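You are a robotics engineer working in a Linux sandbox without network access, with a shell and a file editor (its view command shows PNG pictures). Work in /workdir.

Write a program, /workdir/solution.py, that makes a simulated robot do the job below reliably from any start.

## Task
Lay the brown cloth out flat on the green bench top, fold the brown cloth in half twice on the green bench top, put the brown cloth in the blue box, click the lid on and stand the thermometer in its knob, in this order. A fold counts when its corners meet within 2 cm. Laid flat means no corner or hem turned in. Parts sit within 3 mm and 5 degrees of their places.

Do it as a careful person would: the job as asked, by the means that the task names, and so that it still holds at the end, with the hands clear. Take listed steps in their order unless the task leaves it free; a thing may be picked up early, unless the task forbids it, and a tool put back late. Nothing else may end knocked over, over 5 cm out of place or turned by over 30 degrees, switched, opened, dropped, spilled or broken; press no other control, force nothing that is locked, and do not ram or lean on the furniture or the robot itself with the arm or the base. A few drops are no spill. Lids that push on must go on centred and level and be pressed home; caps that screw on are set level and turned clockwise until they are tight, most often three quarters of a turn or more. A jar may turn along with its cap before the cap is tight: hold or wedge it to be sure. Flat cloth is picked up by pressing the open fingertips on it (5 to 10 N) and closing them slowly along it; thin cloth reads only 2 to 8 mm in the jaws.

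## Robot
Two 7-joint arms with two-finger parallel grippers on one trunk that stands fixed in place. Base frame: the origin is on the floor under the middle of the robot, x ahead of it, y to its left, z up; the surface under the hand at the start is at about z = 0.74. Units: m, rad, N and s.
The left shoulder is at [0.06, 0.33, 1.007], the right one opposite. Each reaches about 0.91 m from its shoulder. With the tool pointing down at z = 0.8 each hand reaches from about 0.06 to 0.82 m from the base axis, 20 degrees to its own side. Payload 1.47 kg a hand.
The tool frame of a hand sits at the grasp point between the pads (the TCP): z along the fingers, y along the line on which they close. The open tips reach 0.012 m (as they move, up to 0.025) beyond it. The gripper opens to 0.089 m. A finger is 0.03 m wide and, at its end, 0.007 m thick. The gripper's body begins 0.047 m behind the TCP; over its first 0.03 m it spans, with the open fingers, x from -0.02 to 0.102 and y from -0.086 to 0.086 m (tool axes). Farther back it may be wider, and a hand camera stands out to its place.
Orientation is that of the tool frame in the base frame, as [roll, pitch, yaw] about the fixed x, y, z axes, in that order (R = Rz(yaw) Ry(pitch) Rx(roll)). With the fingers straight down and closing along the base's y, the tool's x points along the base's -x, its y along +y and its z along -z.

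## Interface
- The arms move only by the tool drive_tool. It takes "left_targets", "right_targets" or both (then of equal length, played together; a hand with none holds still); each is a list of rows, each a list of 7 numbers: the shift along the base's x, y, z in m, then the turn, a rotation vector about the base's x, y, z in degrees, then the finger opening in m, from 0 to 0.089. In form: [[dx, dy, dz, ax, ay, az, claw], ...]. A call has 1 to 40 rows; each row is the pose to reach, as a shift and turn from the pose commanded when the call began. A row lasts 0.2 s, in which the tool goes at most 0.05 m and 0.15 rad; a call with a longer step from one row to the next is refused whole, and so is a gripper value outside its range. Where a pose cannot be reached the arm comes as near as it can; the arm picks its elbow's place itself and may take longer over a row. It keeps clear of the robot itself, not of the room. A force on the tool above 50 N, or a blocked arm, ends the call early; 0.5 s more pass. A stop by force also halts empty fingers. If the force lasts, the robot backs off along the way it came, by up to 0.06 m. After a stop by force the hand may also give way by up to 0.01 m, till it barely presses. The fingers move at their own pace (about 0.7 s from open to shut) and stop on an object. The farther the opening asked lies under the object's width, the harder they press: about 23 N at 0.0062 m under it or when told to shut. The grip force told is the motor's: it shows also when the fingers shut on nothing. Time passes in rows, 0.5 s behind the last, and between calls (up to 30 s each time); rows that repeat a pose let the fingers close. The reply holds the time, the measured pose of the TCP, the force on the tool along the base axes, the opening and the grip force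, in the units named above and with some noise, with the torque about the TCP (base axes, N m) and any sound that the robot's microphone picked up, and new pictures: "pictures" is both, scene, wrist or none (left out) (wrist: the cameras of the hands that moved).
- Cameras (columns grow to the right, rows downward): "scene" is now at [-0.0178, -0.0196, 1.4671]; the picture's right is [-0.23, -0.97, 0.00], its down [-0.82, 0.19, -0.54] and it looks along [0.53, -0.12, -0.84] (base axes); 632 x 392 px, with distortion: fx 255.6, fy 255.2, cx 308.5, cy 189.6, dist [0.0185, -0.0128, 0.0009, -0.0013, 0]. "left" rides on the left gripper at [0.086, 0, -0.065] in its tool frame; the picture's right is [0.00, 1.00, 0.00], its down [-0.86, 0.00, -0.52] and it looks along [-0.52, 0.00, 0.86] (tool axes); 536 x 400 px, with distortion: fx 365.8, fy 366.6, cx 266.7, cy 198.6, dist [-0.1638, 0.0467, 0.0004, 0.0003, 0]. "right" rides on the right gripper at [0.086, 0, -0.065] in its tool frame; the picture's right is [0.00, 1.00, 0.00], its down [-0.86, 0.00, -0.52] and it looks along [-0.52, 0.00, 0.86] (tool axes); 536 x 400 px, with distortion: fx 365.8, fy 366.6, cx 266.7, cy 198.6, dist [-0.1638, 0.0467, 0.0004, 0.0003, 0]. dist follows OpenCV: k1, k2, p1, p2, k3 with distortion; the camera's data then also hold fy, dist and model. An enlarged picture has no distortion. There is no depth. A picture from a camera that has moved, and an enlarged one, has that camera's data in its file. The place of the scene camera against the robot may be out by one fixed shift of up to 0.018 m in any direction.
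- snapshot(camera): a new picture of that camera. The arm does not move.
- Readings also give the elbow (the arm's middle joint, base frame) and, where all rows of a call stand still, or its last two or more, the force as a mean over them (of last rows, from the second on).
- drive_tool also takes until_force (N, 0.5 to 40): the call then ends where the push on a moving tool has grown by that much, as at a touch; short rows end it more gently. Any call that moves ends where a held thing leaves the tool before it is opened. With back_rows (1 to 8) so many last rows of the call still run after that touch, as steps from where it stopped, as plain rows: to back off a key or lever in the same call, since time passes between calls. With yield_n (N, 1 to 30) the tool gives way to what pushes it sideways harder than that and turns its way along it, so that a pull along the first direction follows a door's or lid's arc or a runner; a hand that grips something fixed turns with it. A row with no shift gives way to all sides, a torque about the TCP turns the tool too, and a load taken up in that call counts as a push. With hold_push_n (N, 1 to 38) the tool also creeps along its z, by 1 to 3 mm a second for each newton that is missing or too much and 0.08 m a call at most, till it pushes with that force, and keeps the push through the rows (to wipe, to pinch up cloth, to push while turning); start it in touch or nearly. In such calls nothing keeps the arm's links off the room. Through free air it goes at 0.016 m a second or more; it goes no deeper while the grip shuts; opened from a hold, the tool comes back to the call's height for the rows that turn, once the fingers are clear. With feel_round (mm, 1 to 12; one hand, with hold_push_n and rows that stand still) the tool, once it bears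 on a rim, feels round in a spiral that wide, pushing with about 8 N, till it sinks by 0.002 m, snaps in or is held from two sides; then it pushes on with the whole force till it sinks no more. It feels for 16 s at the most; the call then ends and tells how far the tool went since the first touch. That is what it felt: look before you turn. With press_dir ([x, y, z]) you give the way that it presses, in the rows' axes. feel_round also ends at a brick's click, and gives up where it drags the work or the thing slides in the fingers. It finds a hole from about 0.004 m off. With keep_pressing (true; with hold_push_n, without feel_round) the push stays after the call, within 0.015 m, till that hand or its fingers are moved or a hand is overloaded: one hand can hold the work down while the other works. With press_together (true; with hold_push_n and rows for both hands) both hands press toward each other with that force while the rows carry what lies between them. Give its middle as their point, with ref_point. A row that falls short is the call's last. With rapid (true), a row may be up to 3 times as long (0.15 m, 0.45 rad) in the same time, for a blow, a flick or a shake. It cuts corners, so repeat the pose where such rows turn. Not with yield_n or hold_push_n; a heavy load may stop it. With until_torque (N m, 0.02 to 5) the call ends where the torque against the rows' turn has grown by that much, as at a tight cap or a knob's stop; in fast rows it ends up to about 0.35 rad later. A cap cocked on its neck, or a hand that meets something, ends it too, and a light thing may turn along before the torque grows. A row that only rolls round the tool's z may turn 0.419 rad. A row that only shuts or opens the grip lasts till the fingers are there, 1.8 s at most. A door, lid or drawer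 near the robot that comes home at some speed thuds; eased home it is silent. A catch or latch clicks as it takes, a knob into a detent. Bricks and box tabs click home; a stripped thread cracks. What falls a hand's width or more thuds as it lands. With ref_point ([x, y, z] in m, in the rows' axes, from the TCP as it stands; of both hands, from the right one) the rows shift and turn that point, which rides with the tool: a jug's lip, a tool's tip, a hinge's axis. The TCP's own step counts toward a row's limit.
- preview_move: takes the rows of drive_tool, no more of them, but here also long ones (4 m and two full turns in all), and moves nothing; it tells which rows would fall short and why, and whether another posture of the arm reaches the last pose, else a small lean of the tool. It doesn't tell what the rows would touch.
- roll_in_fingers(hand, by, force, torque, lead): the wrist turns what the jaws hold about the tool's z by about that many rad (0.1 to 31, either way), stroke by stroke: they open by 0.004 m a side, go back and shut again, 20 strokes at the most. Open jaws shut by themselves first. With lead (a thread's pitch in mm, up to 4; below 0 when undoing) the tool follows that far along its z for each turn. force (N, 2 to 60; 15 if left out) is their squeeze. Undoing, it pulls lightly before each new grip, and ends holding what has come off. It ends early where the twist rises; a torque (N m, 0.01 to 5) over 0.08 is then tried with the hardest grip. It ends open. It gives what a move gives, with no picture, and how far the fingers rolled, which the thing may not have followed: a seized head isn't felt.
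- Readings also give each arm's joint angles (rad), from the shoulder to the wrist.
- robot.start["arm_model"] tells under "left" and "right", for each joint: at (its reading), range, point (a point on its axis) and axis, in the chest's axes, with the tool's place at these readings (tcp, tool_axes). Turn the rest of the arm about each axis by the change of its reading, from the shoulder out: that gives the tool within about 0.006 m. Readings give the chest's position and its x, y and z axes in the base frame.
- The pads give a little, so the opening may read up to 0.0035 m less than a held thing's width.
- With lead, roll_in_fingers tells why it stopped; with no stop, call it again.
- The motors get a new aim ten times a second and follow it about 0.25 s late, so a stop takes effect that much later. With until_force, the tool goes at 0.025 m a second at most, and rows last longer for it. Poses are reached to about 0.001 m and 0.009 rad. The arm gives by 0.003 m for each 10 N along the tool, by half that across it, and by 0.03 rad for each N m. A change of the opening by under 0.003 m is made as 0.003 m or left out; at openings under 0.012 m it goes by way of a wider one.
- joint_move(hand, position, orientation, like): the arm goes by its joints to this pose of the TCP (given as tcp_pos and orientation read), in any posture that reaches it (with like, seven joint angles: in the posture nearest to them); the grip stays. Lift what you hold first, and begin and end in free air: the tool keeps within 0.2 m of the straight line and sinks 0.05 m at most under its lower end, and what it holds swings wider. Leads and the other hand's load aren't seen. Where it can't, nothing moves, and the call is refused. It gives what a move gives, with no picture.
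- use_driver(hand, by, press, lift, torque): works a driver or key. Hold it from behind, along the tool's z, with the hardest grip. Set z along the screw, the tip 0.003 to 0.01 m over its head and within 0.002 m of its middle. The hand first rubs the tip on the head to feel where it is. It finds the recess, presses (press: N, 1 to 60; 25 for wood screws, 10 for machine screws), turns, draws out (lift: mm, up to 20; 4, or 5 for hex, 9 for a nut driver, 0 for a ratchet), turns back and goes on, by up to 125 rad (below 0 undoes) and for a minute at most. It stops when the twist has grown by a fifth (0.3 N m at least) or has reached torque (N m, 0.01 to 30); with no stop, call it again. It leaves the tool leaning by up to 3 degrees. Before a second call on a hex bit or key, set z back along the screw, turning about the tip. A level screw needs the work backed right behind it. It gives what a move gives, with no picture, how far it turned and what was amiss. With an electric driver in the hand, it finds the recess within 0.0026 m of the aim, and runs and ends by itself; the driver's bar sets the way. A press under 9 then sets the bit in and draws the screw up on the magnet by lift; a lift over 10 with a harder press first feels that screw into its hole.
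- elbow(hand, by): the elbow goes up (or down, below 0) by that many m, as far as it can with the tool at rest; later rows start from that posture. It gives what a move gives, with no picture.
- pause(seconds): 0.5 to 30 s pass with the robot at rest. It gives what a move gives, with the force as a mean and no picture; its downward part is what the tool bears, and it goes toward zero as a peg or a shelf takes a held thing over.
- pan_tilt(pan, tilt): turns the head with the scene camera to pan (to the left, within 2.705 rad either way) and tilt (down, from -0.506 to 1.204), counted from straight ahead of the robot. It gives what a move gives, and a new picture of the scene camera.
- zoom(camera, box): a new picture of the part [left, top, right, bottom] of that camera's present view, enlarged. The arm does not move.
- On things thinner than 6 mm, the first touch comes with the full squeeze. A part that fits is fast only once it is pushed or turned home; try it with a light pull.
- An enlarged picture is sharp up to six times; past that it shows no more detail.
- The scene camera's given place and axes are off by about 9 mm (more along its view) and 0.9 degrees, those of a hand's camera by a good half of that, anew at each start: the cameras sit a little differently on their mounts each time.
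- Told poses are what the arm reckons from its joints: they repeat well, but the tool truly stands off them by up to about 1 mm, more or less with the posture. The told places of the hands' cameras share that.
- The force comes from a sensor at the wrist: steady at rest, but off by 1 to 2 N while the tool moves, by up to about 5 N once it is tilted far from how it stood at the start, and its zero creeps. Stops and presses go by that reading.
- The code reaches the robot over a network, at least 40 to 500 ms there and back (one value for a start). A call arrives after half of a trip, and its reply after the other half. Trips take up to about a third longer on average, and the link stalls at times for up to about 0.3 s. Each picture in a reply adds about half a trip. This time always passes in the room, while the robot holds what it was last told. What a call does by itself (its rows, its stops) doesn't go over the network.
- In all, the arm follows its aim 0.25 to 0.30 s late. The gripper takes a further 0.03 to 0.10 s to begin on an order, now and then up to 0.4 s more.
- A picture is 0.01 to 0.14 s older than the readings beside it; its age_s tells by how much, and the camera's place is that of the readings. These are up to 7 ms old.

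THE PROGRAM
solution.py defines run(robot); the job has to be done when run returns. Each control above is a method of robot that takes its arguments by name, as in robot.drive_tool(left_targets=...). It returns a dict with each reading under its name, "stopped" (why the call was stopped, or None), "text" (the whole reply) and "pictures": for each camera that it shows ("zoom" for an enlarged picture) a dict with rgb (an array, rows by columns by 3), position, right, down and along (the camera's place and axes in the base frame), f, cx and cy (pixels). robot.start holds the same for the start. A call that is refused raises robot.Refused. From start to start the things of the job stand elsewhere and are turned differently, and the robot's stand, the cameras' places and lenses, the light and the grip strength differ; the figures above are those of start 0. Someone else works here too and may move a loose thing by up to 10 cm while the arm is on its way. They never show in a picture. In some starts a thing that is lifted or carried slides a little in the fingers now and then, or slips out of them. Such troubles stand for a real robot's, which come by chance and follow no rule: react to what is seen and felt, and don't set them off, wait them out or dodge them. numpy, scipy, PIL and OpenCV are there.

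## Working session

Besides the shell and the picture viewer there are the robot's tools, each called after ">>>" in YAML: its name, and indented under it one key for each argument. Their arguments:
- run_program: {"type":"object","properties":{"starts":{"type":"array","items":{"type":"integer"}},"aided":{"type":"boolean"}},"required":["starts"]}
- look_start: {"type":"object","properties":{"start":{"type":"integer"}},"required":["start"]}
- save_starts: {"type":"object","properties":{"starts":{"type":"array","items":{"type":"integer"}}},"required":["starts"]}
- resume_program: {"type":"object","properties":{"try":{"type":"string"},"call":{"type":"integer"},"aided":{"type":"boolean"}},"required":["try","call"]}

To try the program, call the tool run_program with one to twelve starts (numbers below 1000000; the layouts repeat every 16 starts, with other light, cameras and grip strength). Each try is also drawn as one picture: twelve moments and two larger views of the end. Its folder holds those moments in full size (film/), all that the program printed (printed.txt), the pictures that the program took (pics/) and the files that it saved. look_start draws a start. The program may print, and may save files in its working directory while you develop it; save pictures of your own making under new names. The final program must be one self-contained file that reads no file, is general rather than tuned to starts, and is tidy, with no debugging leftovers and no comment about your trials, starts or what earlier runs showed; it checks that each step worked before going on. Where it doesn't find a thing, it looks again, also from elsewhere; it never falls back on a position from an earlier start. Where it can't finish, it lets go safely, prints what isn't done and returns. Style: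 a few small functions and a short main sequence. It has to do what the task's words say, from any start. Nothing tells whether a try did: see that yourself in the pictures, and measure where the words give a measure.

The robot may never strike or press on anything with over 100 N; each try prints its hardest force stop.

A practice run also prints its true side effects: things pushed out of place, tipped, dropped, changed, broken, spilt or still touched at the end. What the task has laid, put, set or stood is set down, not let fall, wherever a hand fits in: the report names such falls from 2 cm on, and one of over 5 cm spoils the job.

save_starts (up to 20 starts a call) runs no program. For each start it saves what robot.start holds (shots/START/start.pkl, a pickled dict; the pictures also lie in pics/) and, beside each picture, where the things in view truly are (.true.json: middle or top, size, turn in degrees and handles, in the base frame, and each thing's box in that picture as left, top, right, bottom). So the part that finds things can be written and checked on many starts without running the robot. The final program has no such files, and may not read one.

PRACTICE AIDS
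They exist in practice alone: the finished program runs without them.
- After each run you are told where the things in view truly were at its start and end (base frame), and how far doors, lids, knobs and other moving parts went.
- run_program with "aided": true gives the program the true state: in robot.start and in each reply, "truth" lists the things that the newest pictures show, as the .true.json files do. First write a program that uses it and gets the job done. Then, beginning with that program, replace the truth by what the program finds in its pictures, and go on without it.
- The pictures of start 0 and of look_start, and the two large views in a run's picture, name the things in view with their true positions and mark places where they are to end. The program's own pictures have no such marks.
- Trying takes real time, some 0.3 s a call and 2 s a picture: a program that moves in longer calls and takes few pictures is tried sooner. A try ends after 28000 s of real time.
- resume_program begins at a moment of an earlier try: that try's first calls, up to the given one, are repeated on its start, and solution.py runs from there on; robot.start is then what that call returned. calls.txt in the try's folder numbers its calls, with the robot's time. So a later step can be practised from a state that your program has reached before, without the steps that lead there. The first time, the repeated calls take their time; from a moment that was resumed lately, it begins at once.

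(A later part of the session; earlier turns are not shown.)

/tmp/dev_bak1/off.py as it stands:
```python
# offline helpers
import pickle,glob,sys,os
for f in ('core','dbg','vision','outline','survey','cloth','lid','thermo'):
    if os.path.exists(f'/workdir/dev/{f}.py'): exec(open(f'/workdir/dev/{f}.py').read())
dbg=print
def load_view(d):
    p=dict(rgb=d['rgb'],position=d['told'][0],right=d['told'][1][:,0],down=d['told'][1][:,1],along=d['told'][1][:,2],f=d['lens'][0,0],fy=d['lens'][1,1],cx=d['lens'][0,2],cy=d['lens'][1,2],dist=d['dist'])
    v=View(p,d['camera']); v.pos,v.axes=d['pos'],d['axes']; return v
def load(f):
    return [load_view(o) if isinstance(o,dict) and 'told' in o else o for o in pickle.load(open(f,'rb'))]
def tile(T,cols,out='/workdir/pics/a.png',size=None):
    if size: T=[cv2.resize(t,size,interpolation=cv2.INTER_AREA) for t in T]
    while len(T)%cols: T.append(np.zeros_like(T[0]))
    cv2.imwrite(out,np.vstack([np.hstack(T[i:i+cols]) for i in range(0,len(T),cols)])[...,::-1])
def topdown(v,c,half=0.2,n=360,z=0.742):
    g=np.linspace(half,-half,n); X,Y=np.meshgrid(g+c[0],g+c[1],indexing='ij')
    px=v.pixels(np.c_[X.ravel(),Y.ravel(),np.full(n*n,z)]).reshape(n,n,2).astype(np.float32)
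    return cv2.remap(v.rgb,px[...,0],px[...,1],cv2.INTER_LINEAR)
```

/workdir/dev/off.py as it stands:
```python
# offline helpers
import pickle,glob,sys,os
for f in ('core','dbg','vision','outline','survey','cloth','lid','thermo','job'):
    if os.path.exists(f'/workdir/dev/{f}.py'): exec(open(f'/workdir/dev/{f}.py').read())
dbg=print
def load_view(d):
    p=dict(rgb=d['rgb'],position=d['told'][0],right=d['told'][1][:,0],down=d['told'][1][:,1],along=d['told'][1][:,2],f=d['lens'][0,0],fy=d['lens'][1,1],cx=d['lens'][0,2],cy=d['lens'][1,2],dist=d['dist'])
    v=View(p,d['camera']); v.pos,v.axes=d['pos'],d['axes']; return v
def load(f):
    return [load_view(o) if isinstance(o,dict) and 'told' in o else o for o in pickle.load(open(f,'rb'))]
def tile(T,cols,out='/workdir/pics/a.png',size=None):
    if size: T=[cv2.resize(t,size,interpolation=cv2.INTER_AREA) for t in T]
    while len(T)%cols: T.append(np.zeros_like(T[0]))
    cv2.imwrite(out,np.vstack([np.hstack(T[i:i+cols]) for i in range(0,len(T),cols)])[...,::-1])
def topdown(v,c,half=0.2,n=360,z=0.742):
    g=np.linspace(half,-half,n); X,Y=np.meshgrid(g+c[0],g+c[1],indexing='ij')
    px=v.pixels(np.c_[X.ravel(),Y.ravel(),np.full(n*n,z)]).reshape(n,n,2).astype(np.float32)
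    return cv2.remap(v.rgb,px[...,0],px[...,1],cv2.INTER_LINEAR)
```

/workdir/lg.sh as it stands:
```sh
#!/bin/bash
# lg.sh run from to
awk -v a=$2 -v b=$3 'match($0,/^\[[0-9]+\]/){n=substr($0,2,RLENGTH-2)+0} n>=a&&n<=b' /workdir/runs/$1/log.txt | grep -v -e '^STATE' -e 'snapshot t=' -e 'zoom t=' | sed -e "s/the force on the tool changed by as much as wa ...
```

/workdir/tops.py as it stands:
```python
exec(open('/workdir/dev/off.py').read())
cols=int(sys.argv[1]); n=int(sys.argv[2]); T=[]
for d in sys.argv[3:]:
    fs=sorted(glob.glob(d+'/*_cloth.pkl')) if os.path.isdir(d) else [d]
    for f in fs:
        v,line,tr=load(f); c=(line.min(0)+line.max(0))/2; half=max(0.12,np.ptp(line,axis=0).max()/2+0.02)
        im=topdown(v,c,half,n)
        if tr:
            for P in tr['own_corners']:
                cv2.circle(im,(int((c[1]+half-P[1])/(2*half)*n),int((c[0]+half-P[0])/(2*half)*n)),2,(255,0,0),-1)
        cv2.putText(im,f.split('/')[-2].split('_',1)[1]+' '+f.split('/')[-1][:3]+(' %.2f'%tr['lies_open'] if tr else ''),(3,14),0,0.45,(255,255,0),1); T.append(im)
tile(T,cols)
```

View /workdir/pics/a.png

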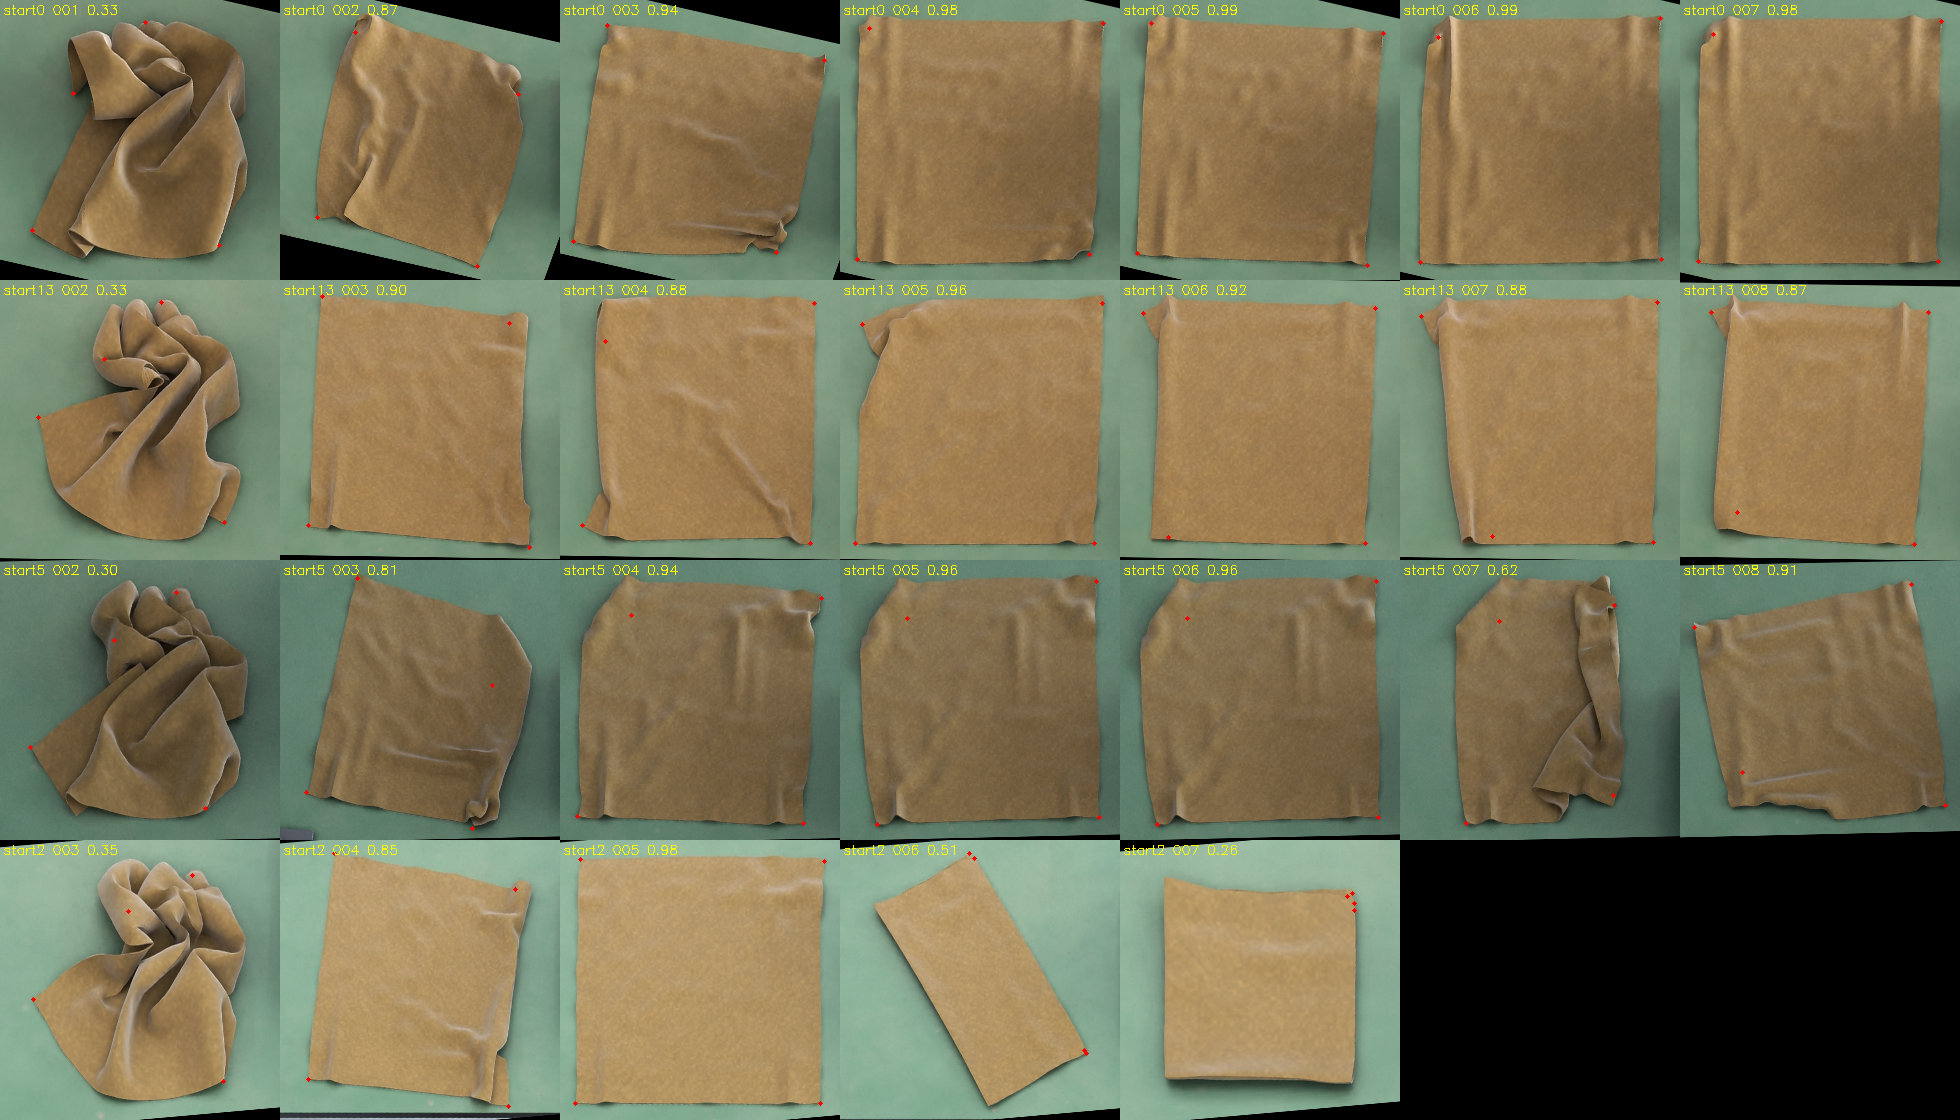

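```bash
cd /workdir && for d in runs/022_start0 runs/022_start13 runs/022_start5; do echo == $d; grep -E "plans|half|STAGE|FAILED" $d/log.txt | sed -e 's/np.float64//g; s/array//g; s/ //g' | cut -c1-200; done; ./lg.sh 022_start13 60 85 230
```

```text
== runs/022_start0
STAGE-1real63
plans[((7.7),([0.3389,-0.0248]),([0.3317,-0.1275]),4,(-1.0)),((8.09),([0.3389,-0.0248]),([0.3761,-0.1747]),-13,(-1.0)),((8.75),([0.3389,-0.0248]),([0.4335,-0.1787]),-31,(-1.0))]
half0.10397026097563104
STAGE-1real286
plans[((3.44),([0.3208,-0.1604]),([0.5716,-0.2132]),-78,(-1.0)),((3.68),([0.3208,-0.1604]),([0.5514,-0.207]),-78,(-1.0)),((3.96),([0.3682,0.0518]),([0.3077,-0.1271]),18,(-1.0))]
half0.12043408094653033
STAGE-1real435
plans[((3.02),([0.6621,0.0196]),([0.6233,-0.2252]),9,(1.0)),((3.35),([0.3991,0.0867]),([0.6375,0.0518]),-81,(1.0)),((3.35),([0.6375,0.0518]),([0.3991,0.0867]),98,(-1.0))]
half0.10930021443931365
STAGE-1real568
plans[((2.96),([0.3542,0.0631]),([0.3585,-0.1836]),-1,(-1.0)),((3.87),([0.6293,0.086]),([0.3797,0.0893]),90,(-1.0)),((3.95),([0.6471,0.0875]),([0.3797,0.0893]),90,(-1.0))]
half0.11732768987372999
STAGE-1real696
plans[((2.92),([0.6723,0.0546]),([0.6576,-0.1996]),3,(1.0)),((3.2),([0.3683,0.067]),([0.3603,-0.1886]),1,(-1.0)),((3.44),([0.3673,-0.1991]),([0.6288,-0.2208]),-85,(-1.0))]
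half0.10973388953400035
STAGE-1real824
plans[((1.89),([0.3446,0.0586]),([0.3482,-0.1856]),0,(-1.0)),((2.95),([0.3759,-0.2098]),([0.6252,-0.2114]),-89,(-1.0)),((3.94),([0.6223,0.072]),([0.3704,0.0838]),92,(-1.0))]
half0.1094080489619357
STAGE-1real929
plans[((2.58),([0.3751,0.0567]),([0.3762,-0.1898]),0,(-1.0)),((2.85),([0.404,-0.2118]),([0.6512,-0.2165]),-88,(-1.0)),((3.74),([0.6789,0.0524]),([0.68,-0.195]),0,(1.0))]
half0.10985928405633279
FAILEDtheclothdoesnotcomeoutneat
== runs/022_start13
STAGE-1real94
plans[((5.21),([0.3743,0.1129]),([0.2921,0.0069]),37,(-1.0)),((6.27),([0.3743,0.1129]),([0.2953,-0.0211]),30,(-1.0)),((8.06),([0.3743,0.1129]),([0.3211,-0.0539]),17,(-1.0))]
half0.10233838523320442
STAGE-1real291
plans[((2.61),([0.3719,0.144]),([0.3488,-0.0903]),5,(-1.0)),((2.66),([0.6462,0.1545]),([0.3952,0.1665]),92,(-1.0)),((2.67),([0.3703,-0.1141]),([0.6209,-0.1101]),-90,(-1.0))]
half0.1021991298159615
STAGE-1real423
plans[((3.57),([0.3743,-0.0962]),([0.6353,-0.1018]),-88,(-1.0)),((3.59),([0.6383,0.1627]),([0.4001,0.1662]),90,(-1.0)),((3.65),([0.6642,0.1304]),([0.6654,-0.0769]),0,(1.0))]
half0.11625443312989371
STAGE-1real551
plans[((2.57),([0.6563,0.1454]),([0.6705,-0.103]),-3,(1.0)),((2.72),([0.3694,0.1537]),([0.3734,-0.0873]),0,(-1.0)),((3.0),([0.3956,-0.1134]),([0.652,-0.1241]),-87,(-1.0))]
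half0.10963919267285586
STAGE-1real677
plans[((2.22),([0.3502,0.145]),([0.3467,-0.0717]),0,(-1.0)),((2.43),([0.3709,-0.0974]),([0.6216,-0.1106]),-86,(-1.0)),((2.56),([0.6216,-0.1106]),([0.3709,-0.0974]),93,(1.0))]
half0.09537000784300054
STAGE-1real810
plans[((2.55),([0.663,0.1778]),([0.6749,-0.073]),-2,(1.0)),((2.67),([0.3933,-0.0906]),([0.6461,-0.0977]),-88,(-1.0)),((4.03),([0.6679,0.149]),([0.6749,-0.073]),-1,(1.0))]
half0.10923712858350132
STAGE-1real924
plans[((2.71),([0.3592,-0.0888]),([0.6071,-0.1052]),-86,(-1.0)),((2.84),([0.6071,-0.1052]),([0.3592,-0.0888]),93,(1.0)),((3.16),([0.3491,0.1346]),([0.3357,-0.0637]),3,(-1.0))]
half0.10913422801259347
FAILEDtheclothdoesnotcomeoutneat
== runs/022_start5
STAGE-1real114
plans[((8.09),([0.3734,0.0555]),([0.3467,-0.0799]),11,(-1.0)),((8.69),([0.3734,0.0555]),([0.3955,-0.1019]),-7,(-1.0)),((9.16),([0.345,0.0011]),([0.3467,-0.0799]),-1,(-1.0))]
half0.10061612692343232
STAGE-1real341
plans[((3.07),([0.6759,0.1018]),([0.4293,0.1561]),102,(-1.0)),((4.46),([0.6903,0.0754]),([0.5972,-0.1257]),24,(1.0)),((4.97),([0.4036,0.1391]),([0.3628,-0.075]),10,(-1.0))]
half0.1092593187264316
STAGE-1real480
plans[((3.09),([0.4106,0.1519]),([0.4006,-0.0805]),2,(-1.0)),((3.18),([0.4238,-0.1041]),([0.669,-0.1172]),-86,(-1.0)),((3.84),([0.6886,0.1346]),([0.4323,0.1732]),98,(-1.0))]
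half0.1020934725384487
STAGE-1real596
plans[((3.06),([0.4299,-0.1051]),([0.6813,-0.1004]),-91,(-1.0)),((4.01),([0.405,0.1615]),([0.4061,-0.0807]),0,(-1.0)),((4.2),([0.6965,0.1299]),([0.7038,-0.0785]),-1,(1.0))]
FAILEDthelefthandfellshortofitsaim
STAGE-1real619
plans[((3.35),([0.43,-0.1051]),([0.6814,-0.1004]),-91,(-1.0)),((3.72),([0.405,0.1614]),([0.4061,-0.0808]),0,(-1.0)),((4.22),([0.678,0.1612]),([0.4092,0.1749]),92,(-1.0))]
FAILEDthelefthandfellshortofitsaim
STAGE-1real724
plans[((3.97),([0.6994,0.0374]),([0.4348,0.0718]),97,(-1.0)),((4.08),([0.4579,-0.1133]),([0.7016,-0.1012]),-92,(-1.0)),((5.31),([0.6345,0.0782]),([0.4348,0.0718]),88,(-1.0))]
half0.12164673028706674
STAGE-1real864
plans[((3.46),([0.4121,0.1409]),([0.4092,-0.0924]),0,(-1.0)),((3.68),([0.6508,0.203]),([0.7026,-0.0607]),-11,(1.0)),((4.01),([0.4367,-0.1157]),([0.6941,-0.0718]),-99,(-1.0))]
half0.11105815826153072
FAILEDtheclothdoesnotcomeoutneat
[60] press<pinch<spread_once  t=76.1 | l [0.3764,0.1122,0.7657] y100 l[0,0] F[-1.1,0.0,8.8] w0.0399
[61] press<pinch<spread_once  t=79.7 | l [0.3582,0.1089,0.7663] y100 l[1,0] F[0.9,1.2,9.1] w0.0023
[62] pinch<spread_once<pack_cloth  t=80.9 | l [0.355,0.1099,0.7815] y100 l[0,0] F[0.0,-0.3,-0.5] w0.0023
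[63] go<spread_once<pack_cloth  t=82.3 | l [0.3955,0.1625,0.8016] y100 l[0,0] F[0.2,-0.5,-0.1] w0.0023
[64] go<hover<spread_once  t=86.9 | r [0.2927,0.0059,0.8048] y-181 l[0,0] F[0.4,0.2,0.3] w0.0403
[65] go<pinch<spread_once  t=88.3 | r [0.2921,0.0067,0.7698] y-181 l[0,0] F[0.3,-0.1,0.2] w0.0403
[66] press<pinch<spread_once  t=90.9 | r [0.2932,0.0084,0.7658] y-181 l[0,0] F[0.3,-1.1,7.3] w0.038
[67] press<pinch<spread_once  t=94.5 | r [0.2942,0.0283,0.7663] y-181 l[0,0] F[0.1,-2.2,9.4] w0.0076
[68] pinch<spread_once<pack_cloth  t=95.7 | r [0.2921,0.0268,0.783] y-181 l[0,0] F[0.5,0.0,0.2] w0.0076
[69] go<through<lift  t=103.3 | l [0.7622,0.1219,1.081] y180 l[31,-9] F[0.2,-1.8,0.4] w0.0023 | r [0.7612,-0.0533,1.0794] y-180 l[36,14] F[0.1,0.8,-0.2] w0.0023
[70] tauten<hang_and_lay<spread_once  t=105.3 | l [0.7616,0.1429,1.0815] y180 l[30,-8] F[0.5,-3.2,0.3] w0.0023 | r [0.7619,-0.0743,1.0805] y-180 l[35,13] F[0.3,2.2,-0.2] w0.0023 stopped in row 7 (right hand): FORCE
half 0.10233838523320442
[71] go<through<lay  t=111.6 | l [0.3739,0.1383,0.7732] y180 l[0,0] F[0.3,-0.6,0.2] w0.0023 | r [0.3765,-0.067,0.7725] y-180 l[0,-1] F[0.7,-0.1,0.5] w0.0023
[72] press<smooth_out<spread_once  t=114.5 | l [0.3656,0.1561,0.7657] y180 l[0,0] F[0.0,-1.9,2.3] w0.0407 | r [0.3673,-0.0839,0.7657] y-180 l[0,0] F[1.0,1.4,3.3] w0.0403
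[73] go<smooth_out<spread_once  t=115.9 | l [0.365,0.1564,0.8254] y180 l[0,0] F[0.4,-0.6,0.4] w0.0403 | r [0.3659,-0.0856,0.8242] y-180 l[0,-1] F[0.4,0.1,0.1] w0.0399
[74] park<pack_cloth<persist  t=120.3 | l [0.3495,0.4404,1.0988] y90 l[0,0] F[-0.3,-0.4,-0.4] w0.0888 q[0.5,-0.7,-0.6,2.2,-0.4,1.6,-1.5] | r [0.35,-0.4397,1.1001] y-90 l[0,0] F[0.3,0.1,0.2] w0.0888 q[0.2,-0.6,-0.4,2.2,-0.2,1.6,-1.
   TRUE cloth  [[0.682,0.164,0.743],[0.644,-0.1,0.741],[0.33,-0.127,0.75],[0.36,0.183,0.741]] 0.9 0.757 d [266,315,311,322,456,400]
   SEEN sides [0.3239 0.2909 0.3293 0.3024] blunt [0.0011 0.0026 0.0036 0.0026] ragged 0.0111 area 0.947
STAGE -1 real 291
plans [((2.61),([0.3719,0.144 ]),([ 0.3488,-0.0903]),5,(-1.0)),((2.66),([0.6462,0.1545]),([0.3952,0.1665]),92,(-1.0)),((2.67),([ 0.3703,-0.1141]),([ 0.6209,-0.1101]),-90,(-1.0))]
[77] go<hover<spread_once  t=124.2 | l [0.372,0.1434,0.805] y175 l[0,0] F[0.3,-0.8,-0.1] w0.0397 | r [0.3488,-0.0892,0.8044] y-5 l[0,0] F[0.6,0.0,0.4] w0.0399
   stray 0
   TRUE cloth hover  0.9 0.757 d [266,315,311,322,456,400]
[79] go<pinch<spread_once  t=125.7 | l [0.3714,0.144,0.77] y175 l[0,0] F[-0.2,-0.3,0.3] w0.0397 | r [0.3488,-0.0911,0.7705] y-5 l[0,0] F[0.5,-0.1,0.3] w0.0399
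[80] press<pinch<spread_once  t=127.7 | l [0.3726,0.1436,0.7658] y175 l[0,0] F[-1.5,-0.9,7.4] w0.0397 | r [0.3495,-0.0901,0.7656] y-5 l[0,0] F[-0.4,-0.7,9.0] w0.0403
[81] press<pinch<spread_once  t=131.5 | l [0.3718,0.1241,0.7663] y175 l[0,0] F[1.3,-0.3,5.0] w0.0027 | r [0.3514,-0.0704,0.7664] y-5 l[0,0] F[-0.3,-2.2,9.8] w0.0023
[82] pinch<spread_once<pack_cloth  t=132.7 | l [0.3697,0.125,0.7827] y175 l[0,0] F[-0.1,-0.7,0.1] w0.0027 | r [0.3504,-0.0711,0.7822] y-5 l[0,0] F[0.3,0.1,0.4] w0.0023
[83] go<through<lift  t=139.8 | l [0.7628,0.1346,1.0811] y180 l[31,-8] F[0.5,-1.3,0.0] w0.0027 | r [0.7608,-0.0669,1.0795] y0 l[35,13] F[0.0,0.7,-0.3] w0.0023
[84] tauten<hang_and_lay<spread_once  t=141.2 | l [0.763,0.1423,1.0818] y180 l[30,-8] F[-0.1,-2.8,0.5] w0.0027 | r [0.7601,-0.0747,1.0804] y0 l[34,13] F[0.2,2.4,-0.3] w0.0023 stopped in row 4 (right hand): FORCE
half 0.1021991298159615
[85] go<through<lay  t=147.4 | l [0.375,0.1373,0.7731] y180 l[0,0] F[0.0,-0.4,0.6] w0.0027 | r [0.3752,-0.0672,0.7733] y0 l[0,-1] F[0.6,-0.3,0.2] w0.0023
```

```bash
cd /workdir && python3 tops.py 4 480 runs/022_start0/00[4567]_cloth.pkl runs/022_start13/00[3456]_cloth.pkl
```

```text
(no output)
```

View /workdir/pics/a.png

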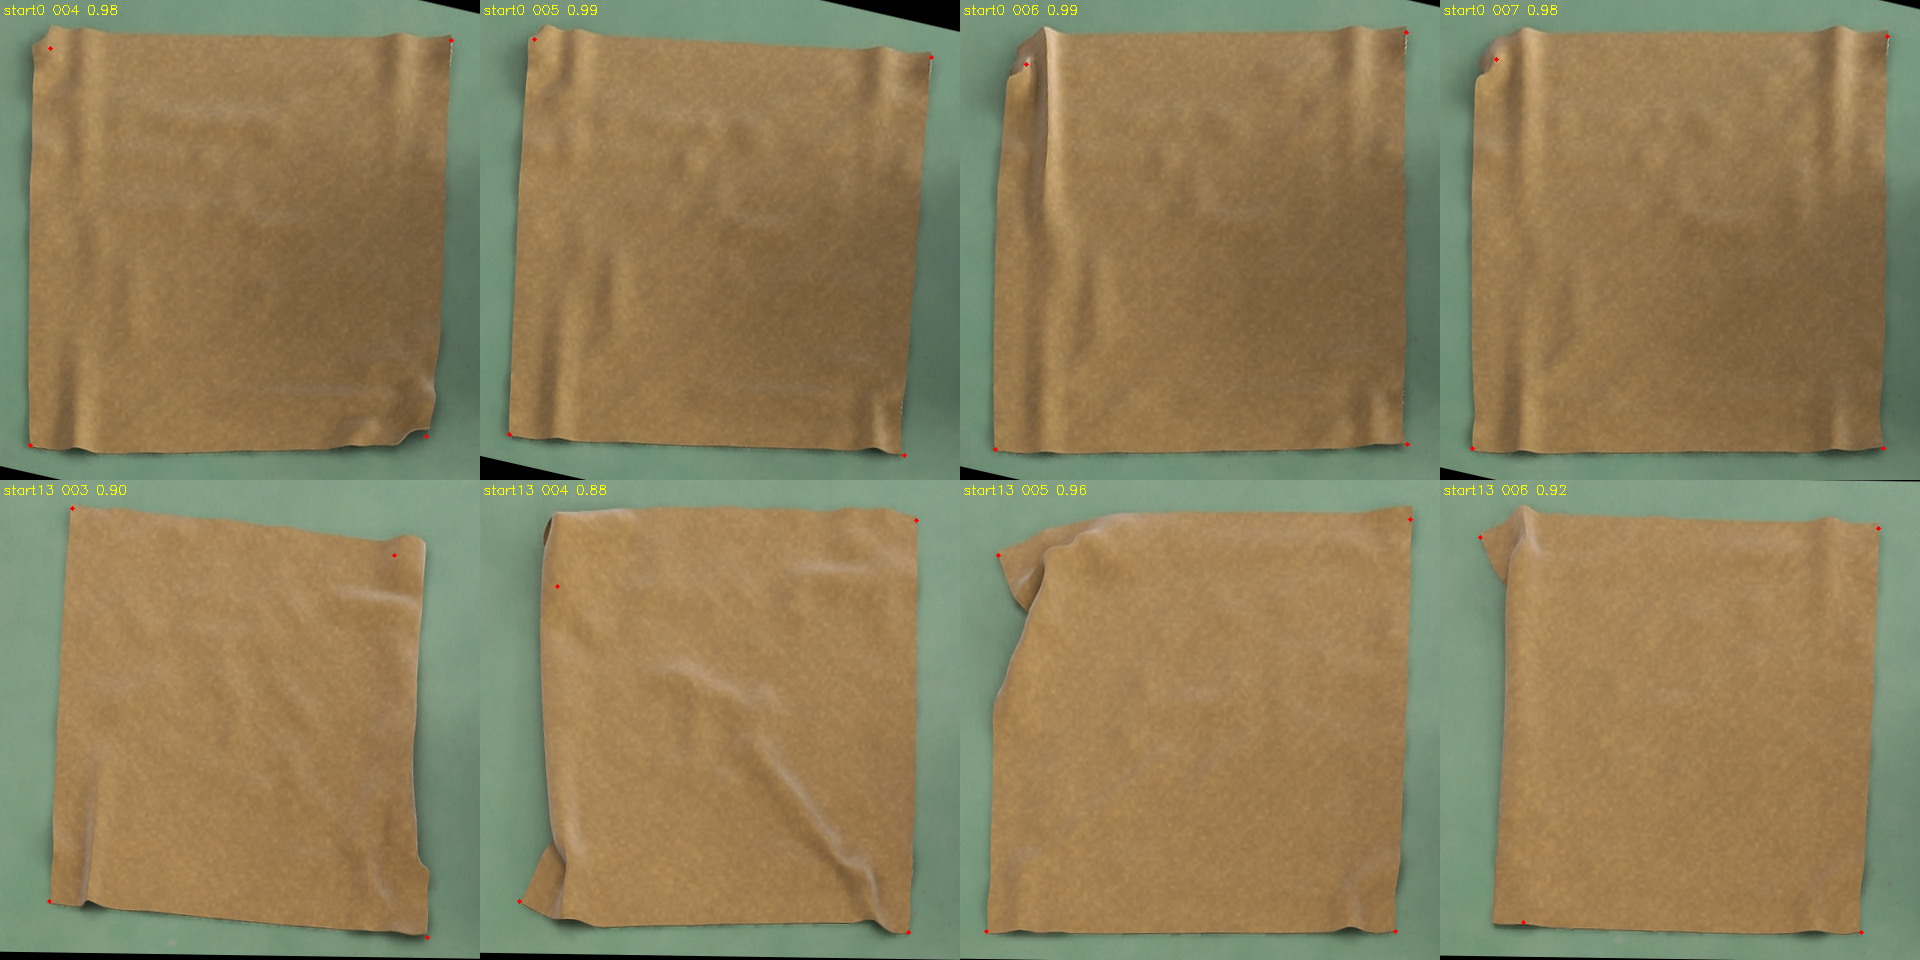

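```bash
cd /workdir && ls runs; python3 tops.py 7 270 runs/017_* runs/015_*; grep -n "^P=" runs/017_start*/solution.py | head -1; grep -n "def end_nip" -A8 $(ls -d runs/017_* | head -1)/solution.py; for d in runs/017_*; do echo == $d; grep -E "plans|half|FAILED" $d/log.txt | sed -e 's/np.float64//g; s/array//g; s/ //g' | cut -c1-70; done
```

```text
002_start0
002_start1
002_start15
003_start4
004_start0
004_start1
004_start2
004_start3
005_start10
005_start11
005_start12
005_start13
005_start14
005_start15
005_start4
005_start5
005_start6
005_start7
005_start8
005_start9
006_start1
006_start4
006_start7
006_start8
007_start1
007_start4
007_start7
007_start8
008_start12
008_start4
008_start7
008_start8
009_start4
010_start4
011_start4
012_start4
013_start4
014_start4
015_start12
015_start7
015_start8
015_start9
016_start12
017_start0
017_start6
017_start7
017_start8
018_start12
019_start12
020_start12
021_start0
021_start1
021_start15
021_start9
022_start0
022_start13
022_start2
022_start5
runs/017_start0/solution.py:863:P=dict(shift=0.012,bite=0.026,bite4=0.026,pics=False,clean=19,doubt=13,drag=0.10)
674:def end_nip(cloth, tip, sense):
675-    """The pinch across the hem that leaves the tip in this sense; it keeps off a free corner, which would crease."""
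676-    point = lambda k: cloth.line[(tip.index + sense * k) % len(cloth.line)]
677-    k = ((16, 20) if cloth.area < HEAP else (P["clean"], P["doubt"]))[int(tip.doubt > 1.0)]
678-    hem = unit(point(k + 10) - point(k - 10))
679-    return nip(point(k) + 0.014 * sense * across(hem), hem)
680-
681-
682-def hem_cost(cloth, a, b):
== runs/017_start0
plans[((7.78),([0.3389,-0.0247]),([0.3317,-0.1274]),4,(-1.0)),((8.39),
half0.09891974534252453
plans[((2.55),([0.3957,0.0764]),([0.6347,0.0468]),-82,(1.0)),((2.55),(
half0.11053341725905244
plans[((2.17),([0.3536,0.0481]),([0.3769,-0.1903]),-5,(-1.0)),((2.52),
== runs/017_start6
plans[((6.43),([0.4766,0.1741]),([0.4245,0.0126]),17,(-1.0)),((7.05),(
half0.1276652902669022
plans[((1.94),([0.6605,0.2345]),([0.6641,-0.0093]),0,(1.0)),((2.98),([
half0.12890477455005223
plans[((8.33),([0.2927,0.1905]),([0.4134,0.167]),-78,(-1.0)),((8.36),(
FAILEDthefingersdonotcatchthecloth
== runs/017_start7
plans[((6.16),([0.3488,0.1355]),([0.3356,0.0111]),6,(-1.0)),((7.91),([
half0.10549053446699388
plans[((2.28),([0.6602,0.2117]),([0.6304,-0.0296]),7,(1.0)),((2.82),([
half0.11145495802299694
plans[((2.39),([0.3561,0.217]),([0.3545,-0.036]),0,(-1.0)),((2.58),([0
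half0.12030237119532884
== runs/017_start8
```

View /workdir/pics/a.png

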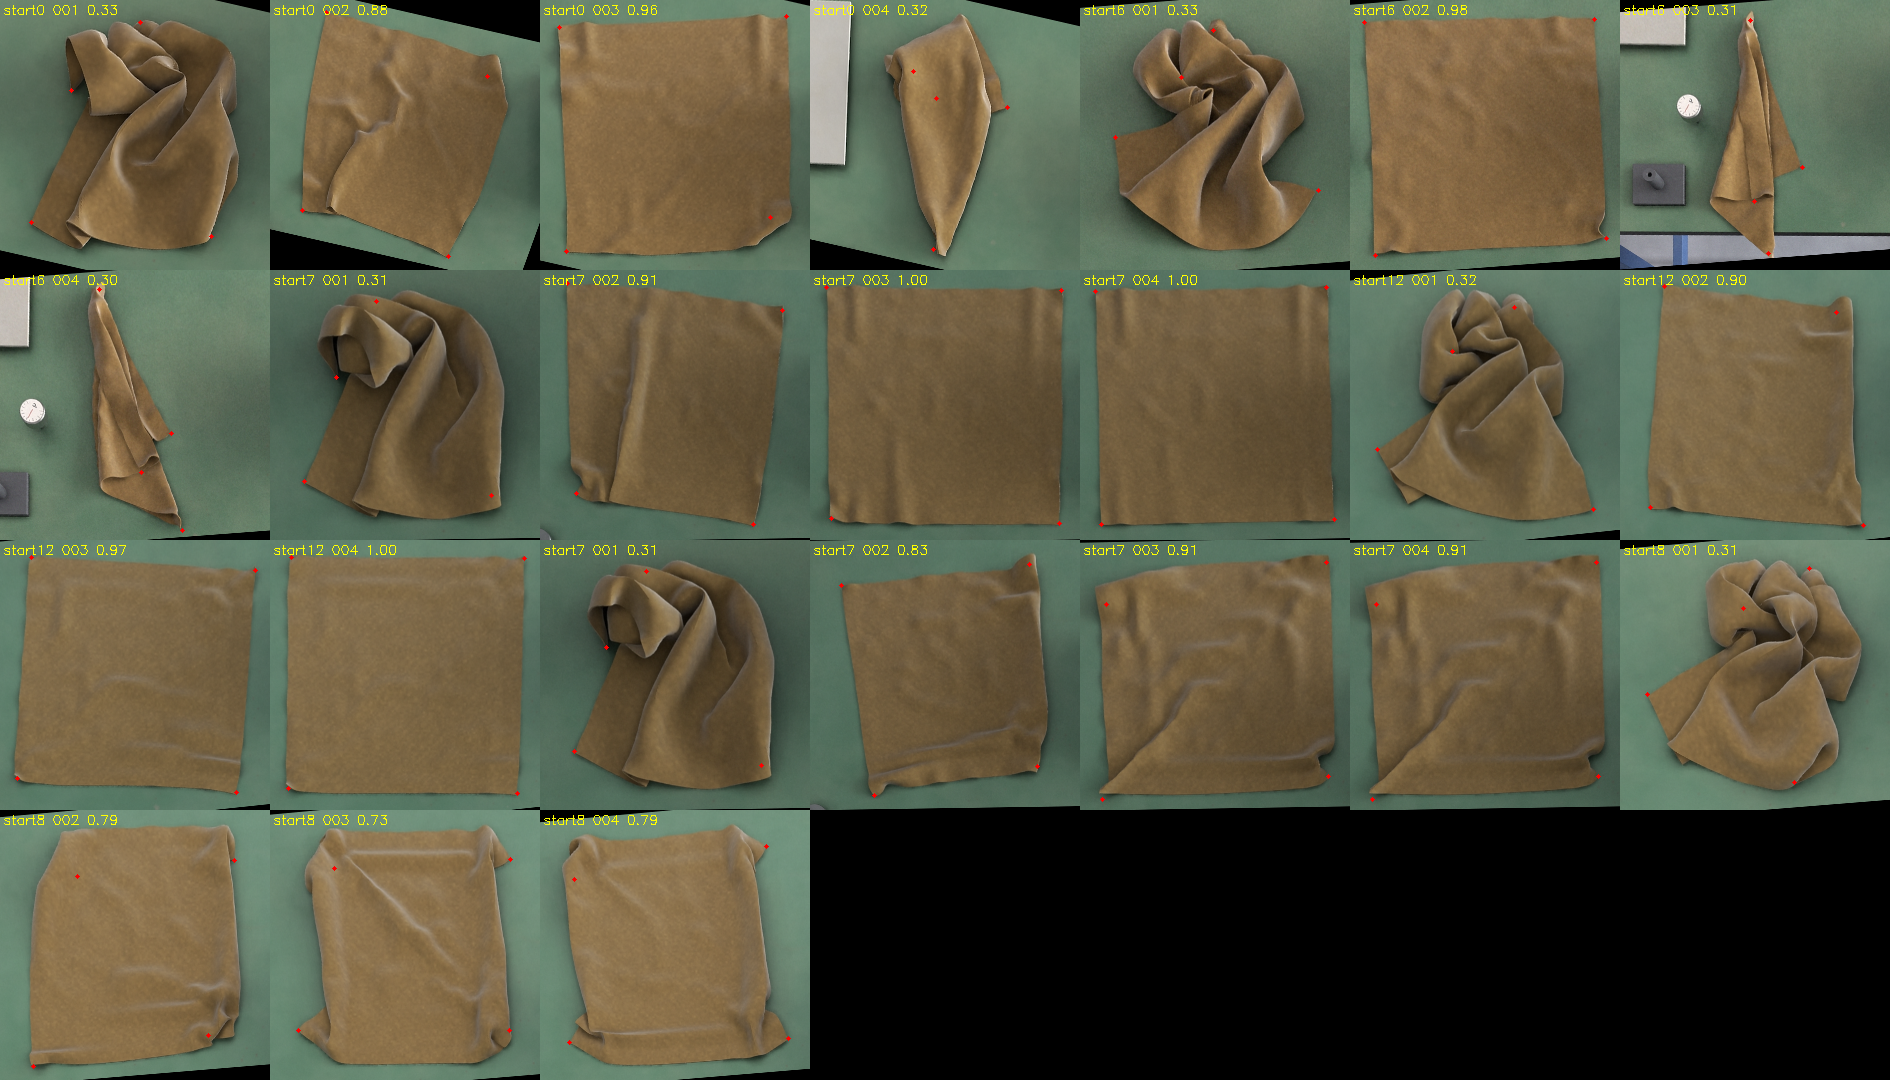

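```bash
cd /workdir && ls runs/022_start5/film runs/022_start5/pics | head -120 | tr '\n' ' '; echo; python3 tops.py 4 400 runs/016_start12; ./lg.sh 016_start12 0 90 200 | head -40
```

```text
runs/022_start5/film: 00_0s.png 01_22s.png 02_32s.png 03_53s.png 04_72s.png 05_100s.png 06_140s.png 07_180s.png 08_234s.png 09_268s.png 10_304s.png 11_341s.png  runs/022_start5/pics: 000_left.json 000_left.png 000_right.json 000_right.png 000_scene.json 000_scene.png 003_scene.json 003_scene.png 004_scene.json 004_scene.png 005_zoom.json 005_zoom.png 006_scene.json 006_scene.png 007_zoom.json 007_zoom.png 008_left.json 008_left.png 008_right.json 008_right.png 009_left.json 009_left.png 009_right.json 009_right.png 011_left.json 011_left.png 011_right.json 011_right.png 014_scene.json 014_scene.png 015_scene.json 015_scene.png 016_zoom.json 016_zoom.png 018_scene.json 018_scene.png 019_zoom.json 019_zoom.png 020_scene.json 020_scene.png 021_zoom.json 021_zoom.png 022_scene.json 022_scene.png 023_scene.json 023_scene.png 024_left.json 024_left.png 025_left.json 025_left.png 028_left.json 028_left.png 041_scene.json 041_scene.png 042_zoom.json 042_zoom.png 043_scene.json 043_scene.png 044_scene.json 044_scene.png 045_zoom.json 045_zoom.png 046_scene.json 046_scene.png 048_left.json 048_left.png 060_scene.json 060_scene.png 061_zoom.json 061_zoom.png 063_scene.json 063_scene.png 064_zoom.json 064_zoom.png 066_scene.json 066_scene.png 094_scene.json 094_scene.png 095_zoom.json 095_zoom.png 098_scene.json 098_scene.png 114_scene.json 114_scene.png 115_zoom.json 115_zoom.png 117_scene.json 117_scene.png 130_scene.json 130_scene.png 131_zoom.json 131_zoom.png 136_scene.json 136_scene.png 137_zoom.json 137_zoom.png 139_scene.json 139_scene.png 149_scene.json 149_scene.png 150_zoom.json 150_zoom.png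 152_scene.json 152_scene.png 166_scene.json 
   TRUE cloth  [[0.398,0.253,0.755],[0.717,0.249,0.741],[0.716,-0.073,0.746],[0.39,-0.064,0.741]] 1.0 0.755
   SEEN sides [0.3281 0.3275 0.3278 0.323 ] blunt [0.0032 0.0015 0.0039 0.0093] ragged 0.0064 area 1.039
[4] go<iron<resumed  t=199.2 | l [0.4184,0.2289,0.8003] y45 l[0,0] F[0.2,0.2,0.0] w0.0 | r [0.4183,-0.038,0.8002] y-46 l[0,0] F[0.2,-0.3,-0.2] w0.0
[5] go<iron<resumed  t=201.5 | l [0.3971,0.2504,0.769] y45 l[0,0] F[-0.2,0.0,-0.2] w0.0 | r [0.3966,-0.0583,0.7693] y-46 l[0,0] F[0.8,-0.3,-0.3] w0.0
[6] press<iron<resumed  t=203.8 | l [0.3985,0.2499,0.7658] y45 l[0,0] F[-1.0,0.1,9.4] w0.0 | r [0.3983,-0.0571,0.7653] y-46 l[0,0] F[-1.5,-1.6,11.4] w0.0
[7] go<iron<resumed  t=205.2 | l [0.3968,0.2508,0.8116] y45 l[0,0] F[0.0,0.3,-0.1] w0.0 | r [0.3961,-0.0592,0.8094] y-46 l[0,0] F[-0.2,-0.4,-0.4] w0.0
[8] go<iron<resumed  t=209.9 | l [0.6901,0.2246,0.8] y135 l[0,0] F[-0.2,0.3,-0.3] w0.0 | r [0.6893,-0.0461,0.7999] y-136 l[0,0] F[0.0,-0.2,-0.3] w0.0
[9] go<iron<resumed  t=212.3 | l [0.7106,0.2459,0.7684] y134 l[0,0] F[0.2,0.1,-0.5] w0.0 | r [0.7105,-0.0666,0.7696] y-136 l[0,0] F[0.4,-0.1,0.1] w0.0
[10] press<iron<resumed  t=214.6 | l [0.7123,0.2459,0.7657] y135 l[0,0] F[-0.8,0.2,9.2] w0.0 | r [0.7122,-0.0661,0.765] y-136 l[0,0] F[-1.4,-0.6,10.1] w0.0
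[11] go<iron<resumed  t=216.1 | l [0.7103,0.2462,0.8089] y134 l[0,0] F[0.0,0.2,-0.3] w0.0 | r [0.7109,-0.0673,0.806] y-136 l[0,0] F[-0.1,-0.3,-0.5] w0.0
[12] park<resumed  t=220.3 | l [0.3497,0.4394,1.0996] y90 l[0,0] F[-0.4,0.2,-0.3] w0.0889 q[1.0,-1.0,-0.7,2.1,-0.6,1.9,-1.2] | r [0.3492,-0.4399,1.0996] y-90 l[0,0] F[0.0,-0.5,0.1] w0.0889 q[0.7,-0.8,
   TRUE cloth  [[0.397,0.254,0.753],[0.718,0.25,0.741],[0.717,-0.073,0.745],[0.391,-0.063,0.741]] 1.0 0.753
   SEEN sides [0.3278 0.3269 0.3273 0.3235] blunt [0.0036 0.0013 0.0023 0.0077] ragged 0.0057 area 1.039
[15] go<pinch<first_fold  t=224.9 | l [0.5542,0.2393,0.8053] y90 l[0,0] F[0.1,0.5,-0.3] w0.03 | r [0.5545,-0.054,0.8053] y-90 l[0,0] F[0.3,-0.5,-0.1] w0.03
[16] go<pinch<first_fold  t=226.6 | l [0.554,0.2397,0.7697] y90 l[0,0] F[0.2,0.3,-0.3] w0.03 | r [0.5534,-0.054,0.7701] y-90 l[0,0] F[0.1,-0.4,0.0] w0.03
[17] press<pinch<first_fold  t=228.7 | l [0.5549,0.2391,0.7666] y90 l[0,0] F[-0.8,0.4,7.1] w0.03 | r [0.5554,-0.0528,0.7661] y-90 l[0,1] F[-1.2,-0.8,8.6] w0.03
[18] press<pinch<first_fold  t=237.1 | l [0.5556,0.2384,0.7666] y90 l[0,0] F[-0.2,0.5,7.9] w0.0023 | r [0.5559,-0.0526,0.7658] y-90 l[0,0] F[-0.7,-0.2,8.0] w0.0023
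[19] go<hang_and_lay<first_fold  t=242.2 | l [0.7433,0.0513,0.9304] y30 l[13,-5] F[0.0,0.1,0.5] w0.0023 | r [0.4913,-0.0967,0.9291] y-150 l[0,0] F[0.6,0.0,-0.4] w0.0023
[20] hang_and_lay<first_fold<resumed  t=243.6 | l [0.7459,0.0506,0.931] y30 l[14,-5] F[-1.6,-0.4,-0.1] w0.0023 | r [0.4888,-0.0978,0.9322] y-150 l[0,0] F[1.5,0.5,-0.5] w0.0023 stopped in row 3 (right 
half 0.14642877921750888
[22] go<hang_and_lay<first_fold  t=248.0 | l [0.6507,0.216,0.7705] y30 l[13,-22] F[0.4,0.4,0.1] w0.0023 | r [0.396,0.0673,0.7701] y-150 l[13,-22] F[0.5,-0.5,-0.2] w0.0023
[23] go<slip_off<first_fold  t=249.9 | l [0.6509,0.2162,0.7706] y30 l[13,-22] F[0.3,0.1,-0.2] w0.0183 | r [0.3961,0.0673,0.7702] y-150 l[13,-22] F[0.5,-0.5,-0.2] w0.0175
[24] go<slip_off<first_fold  t=252.5 | l [0.6328,0.2469,0.8308] y30 l[13,-22] F[0.3,0.4,-0.3] w0.0183 | r [0.3786,0.0977,0.8306] y-150 l[13,-21] F[0.3,-0.5,-0.4] w0.0175
[25] park<resumed  t=256.4 | l [0.3502,0.4387,1.1003] y90 l[0,0] F[0.3,-0.1,-0.2] w0.0885 q[0.9,-0.9,-0.7,2.1,-0.6,1.8,-1.2] | r [0.3498,-0.4397,1.0989] y-90 l[0,0] F[0.4,-0.2,-0.5] w0.0889 q[1.2,-1.2
[26] reset_posture<park<resumed joint_move t=258.1 | r [0.3503,-0.4397,1.0998] y-90 l[0,0] F[0.2,-0.3,0.2] w0.0889 q[0.6,-0.7,-0.6,2.1,-0.4,1.6,-1.5]
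   TRUE cloth  [[0.743,0.089,0.741],[0.738,0.084,0.741],[0.459,-0.08,0.748],[0.465,-0.074,0.741]] 0.51 0.752
   SEEN sides [0.1612 0.3328 0.1604 0.3291] blunt [0.0044 0.0024 0.0084 0.0027] ragged 0.0062 area 0.520
[29] go<pinch<second_fold  t=265.7 | l [0.5275,0.1314,0.8043] y300 l[0,0] F[-0.2,0.2,-0.3] w0.0355 | r [0.6097,0.0129,0.805] y-150 l[0,0] F[0.4,-0.6,-0.7] w0.0374
[30] go<pinch<second_fold  t=267.3 | l [0.5272,0.1309,0.7705] y301 l[0,0] F[-0.2,0.1,-0.1] w0.0355 | r [0.6103,0.0143,0.7704] y-149 l[0,0] F[0.3,-0.5,-0.2] w0.0374
[31] press<pinch<second_fold  t=269.4 | l [0.5282,0.1294,0.7666] y301 l[0,0] F[-1.9,0.8,8.3] w0.0359 | r [0.6109,0.0157,0.7648] y-149 l[0,1] F[-1.6,-0.7,7.6] w0.0382
[32] press<pinch<second_fold  t=272.1 | l [0.5296,0.1288,0.7669] y301 l[1,0] F[-0.7,0.1,9.1] w0.0027 | r [0.6039,0.0304,0.7658] y-149 l[0,0] F[0.7,-2.3,8.7] w0.0023
[33] go<hang_and_lay<second_fold  t=276.5 | l [0.677,0.1486,0.9291] y270 l[0,0] F[0.3,0.1,-0.3] w0.0023 | r [0.6899,0.024,0.9285] y-180 l[8,5] F[-0.2,-0.4,0.0] w0.0023
[34] hang_and_lay<second_fold<resumed  t=277.7 | l [0.6787,0.1492,0.9347] y270 l[0,0] F[0.2,-1.5,-0.4] w0.0023 | r [0.6939,0.0209,0.9349] y-180 l[8,5] F[-0.1,0.8,0.0] w0.0023
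half 0.06259870354736231
[36] go<hang_and_lay<second_fold  t=281.7 | l [0.4893,0.1478,0.7717] y271 l[25,0] F[0.2,-0.7,0.4] w0.0023 | r [0.5032,0.0226,0.7716] y-180 l[0,0] F[0.4,0.5,0.2] w0.0023
[37] go<slip_off<second_fold  t=283.4 | l [0.4893,0.1481,0.7716] y271 l[25,0] F[-0.1,0.1,0.4] w0.0183 | r [0.5034,0.0223,0.7713] y-180 l[0,0] F[0.3,-0.3,0.1] w0.0175
[38] go<slip_off<second_fold  t=286.4 | l [0.4543,0.1479,0.8319] y271 l[25,0] F[-0.1,0.4,0.2] w0.0183 | r [0.5033,0.0029,0.8312] y-180 l[0,0] F[0.3,-0.5,0.1] w0.0175
[39] park<resumed  t=292.9 | l [0.3502,0.4404,1.0997] y90 l[0,0] F[0.0,0.2,-0.1] w0.0889 q[2.2,0.6,-2.8,2.2,0.2,1.6,-2.2] | r [0.3505,-0.4403,1.0996] y-90 l[0,0] F[0.0,-0.1,-0.3] w0.0885 q[0.9,-0.9,-0
[40] reset_posture<park<resumed joint_move t=296.7 | l [0.3498,0.4398,1.1] y90 l[0,0] F[0.2,0.4,-0.3] w0.0889 q[0.6,-0.7,-0.6,2.2,-0.4,1.6,-1.5]
   TRUE cloth  [[0.662,0.103,0.741],[0.632,0.032,0.741],[0.601,0.007,0.741],[0.632,0.116,0.741]] 0.28 0.779
```

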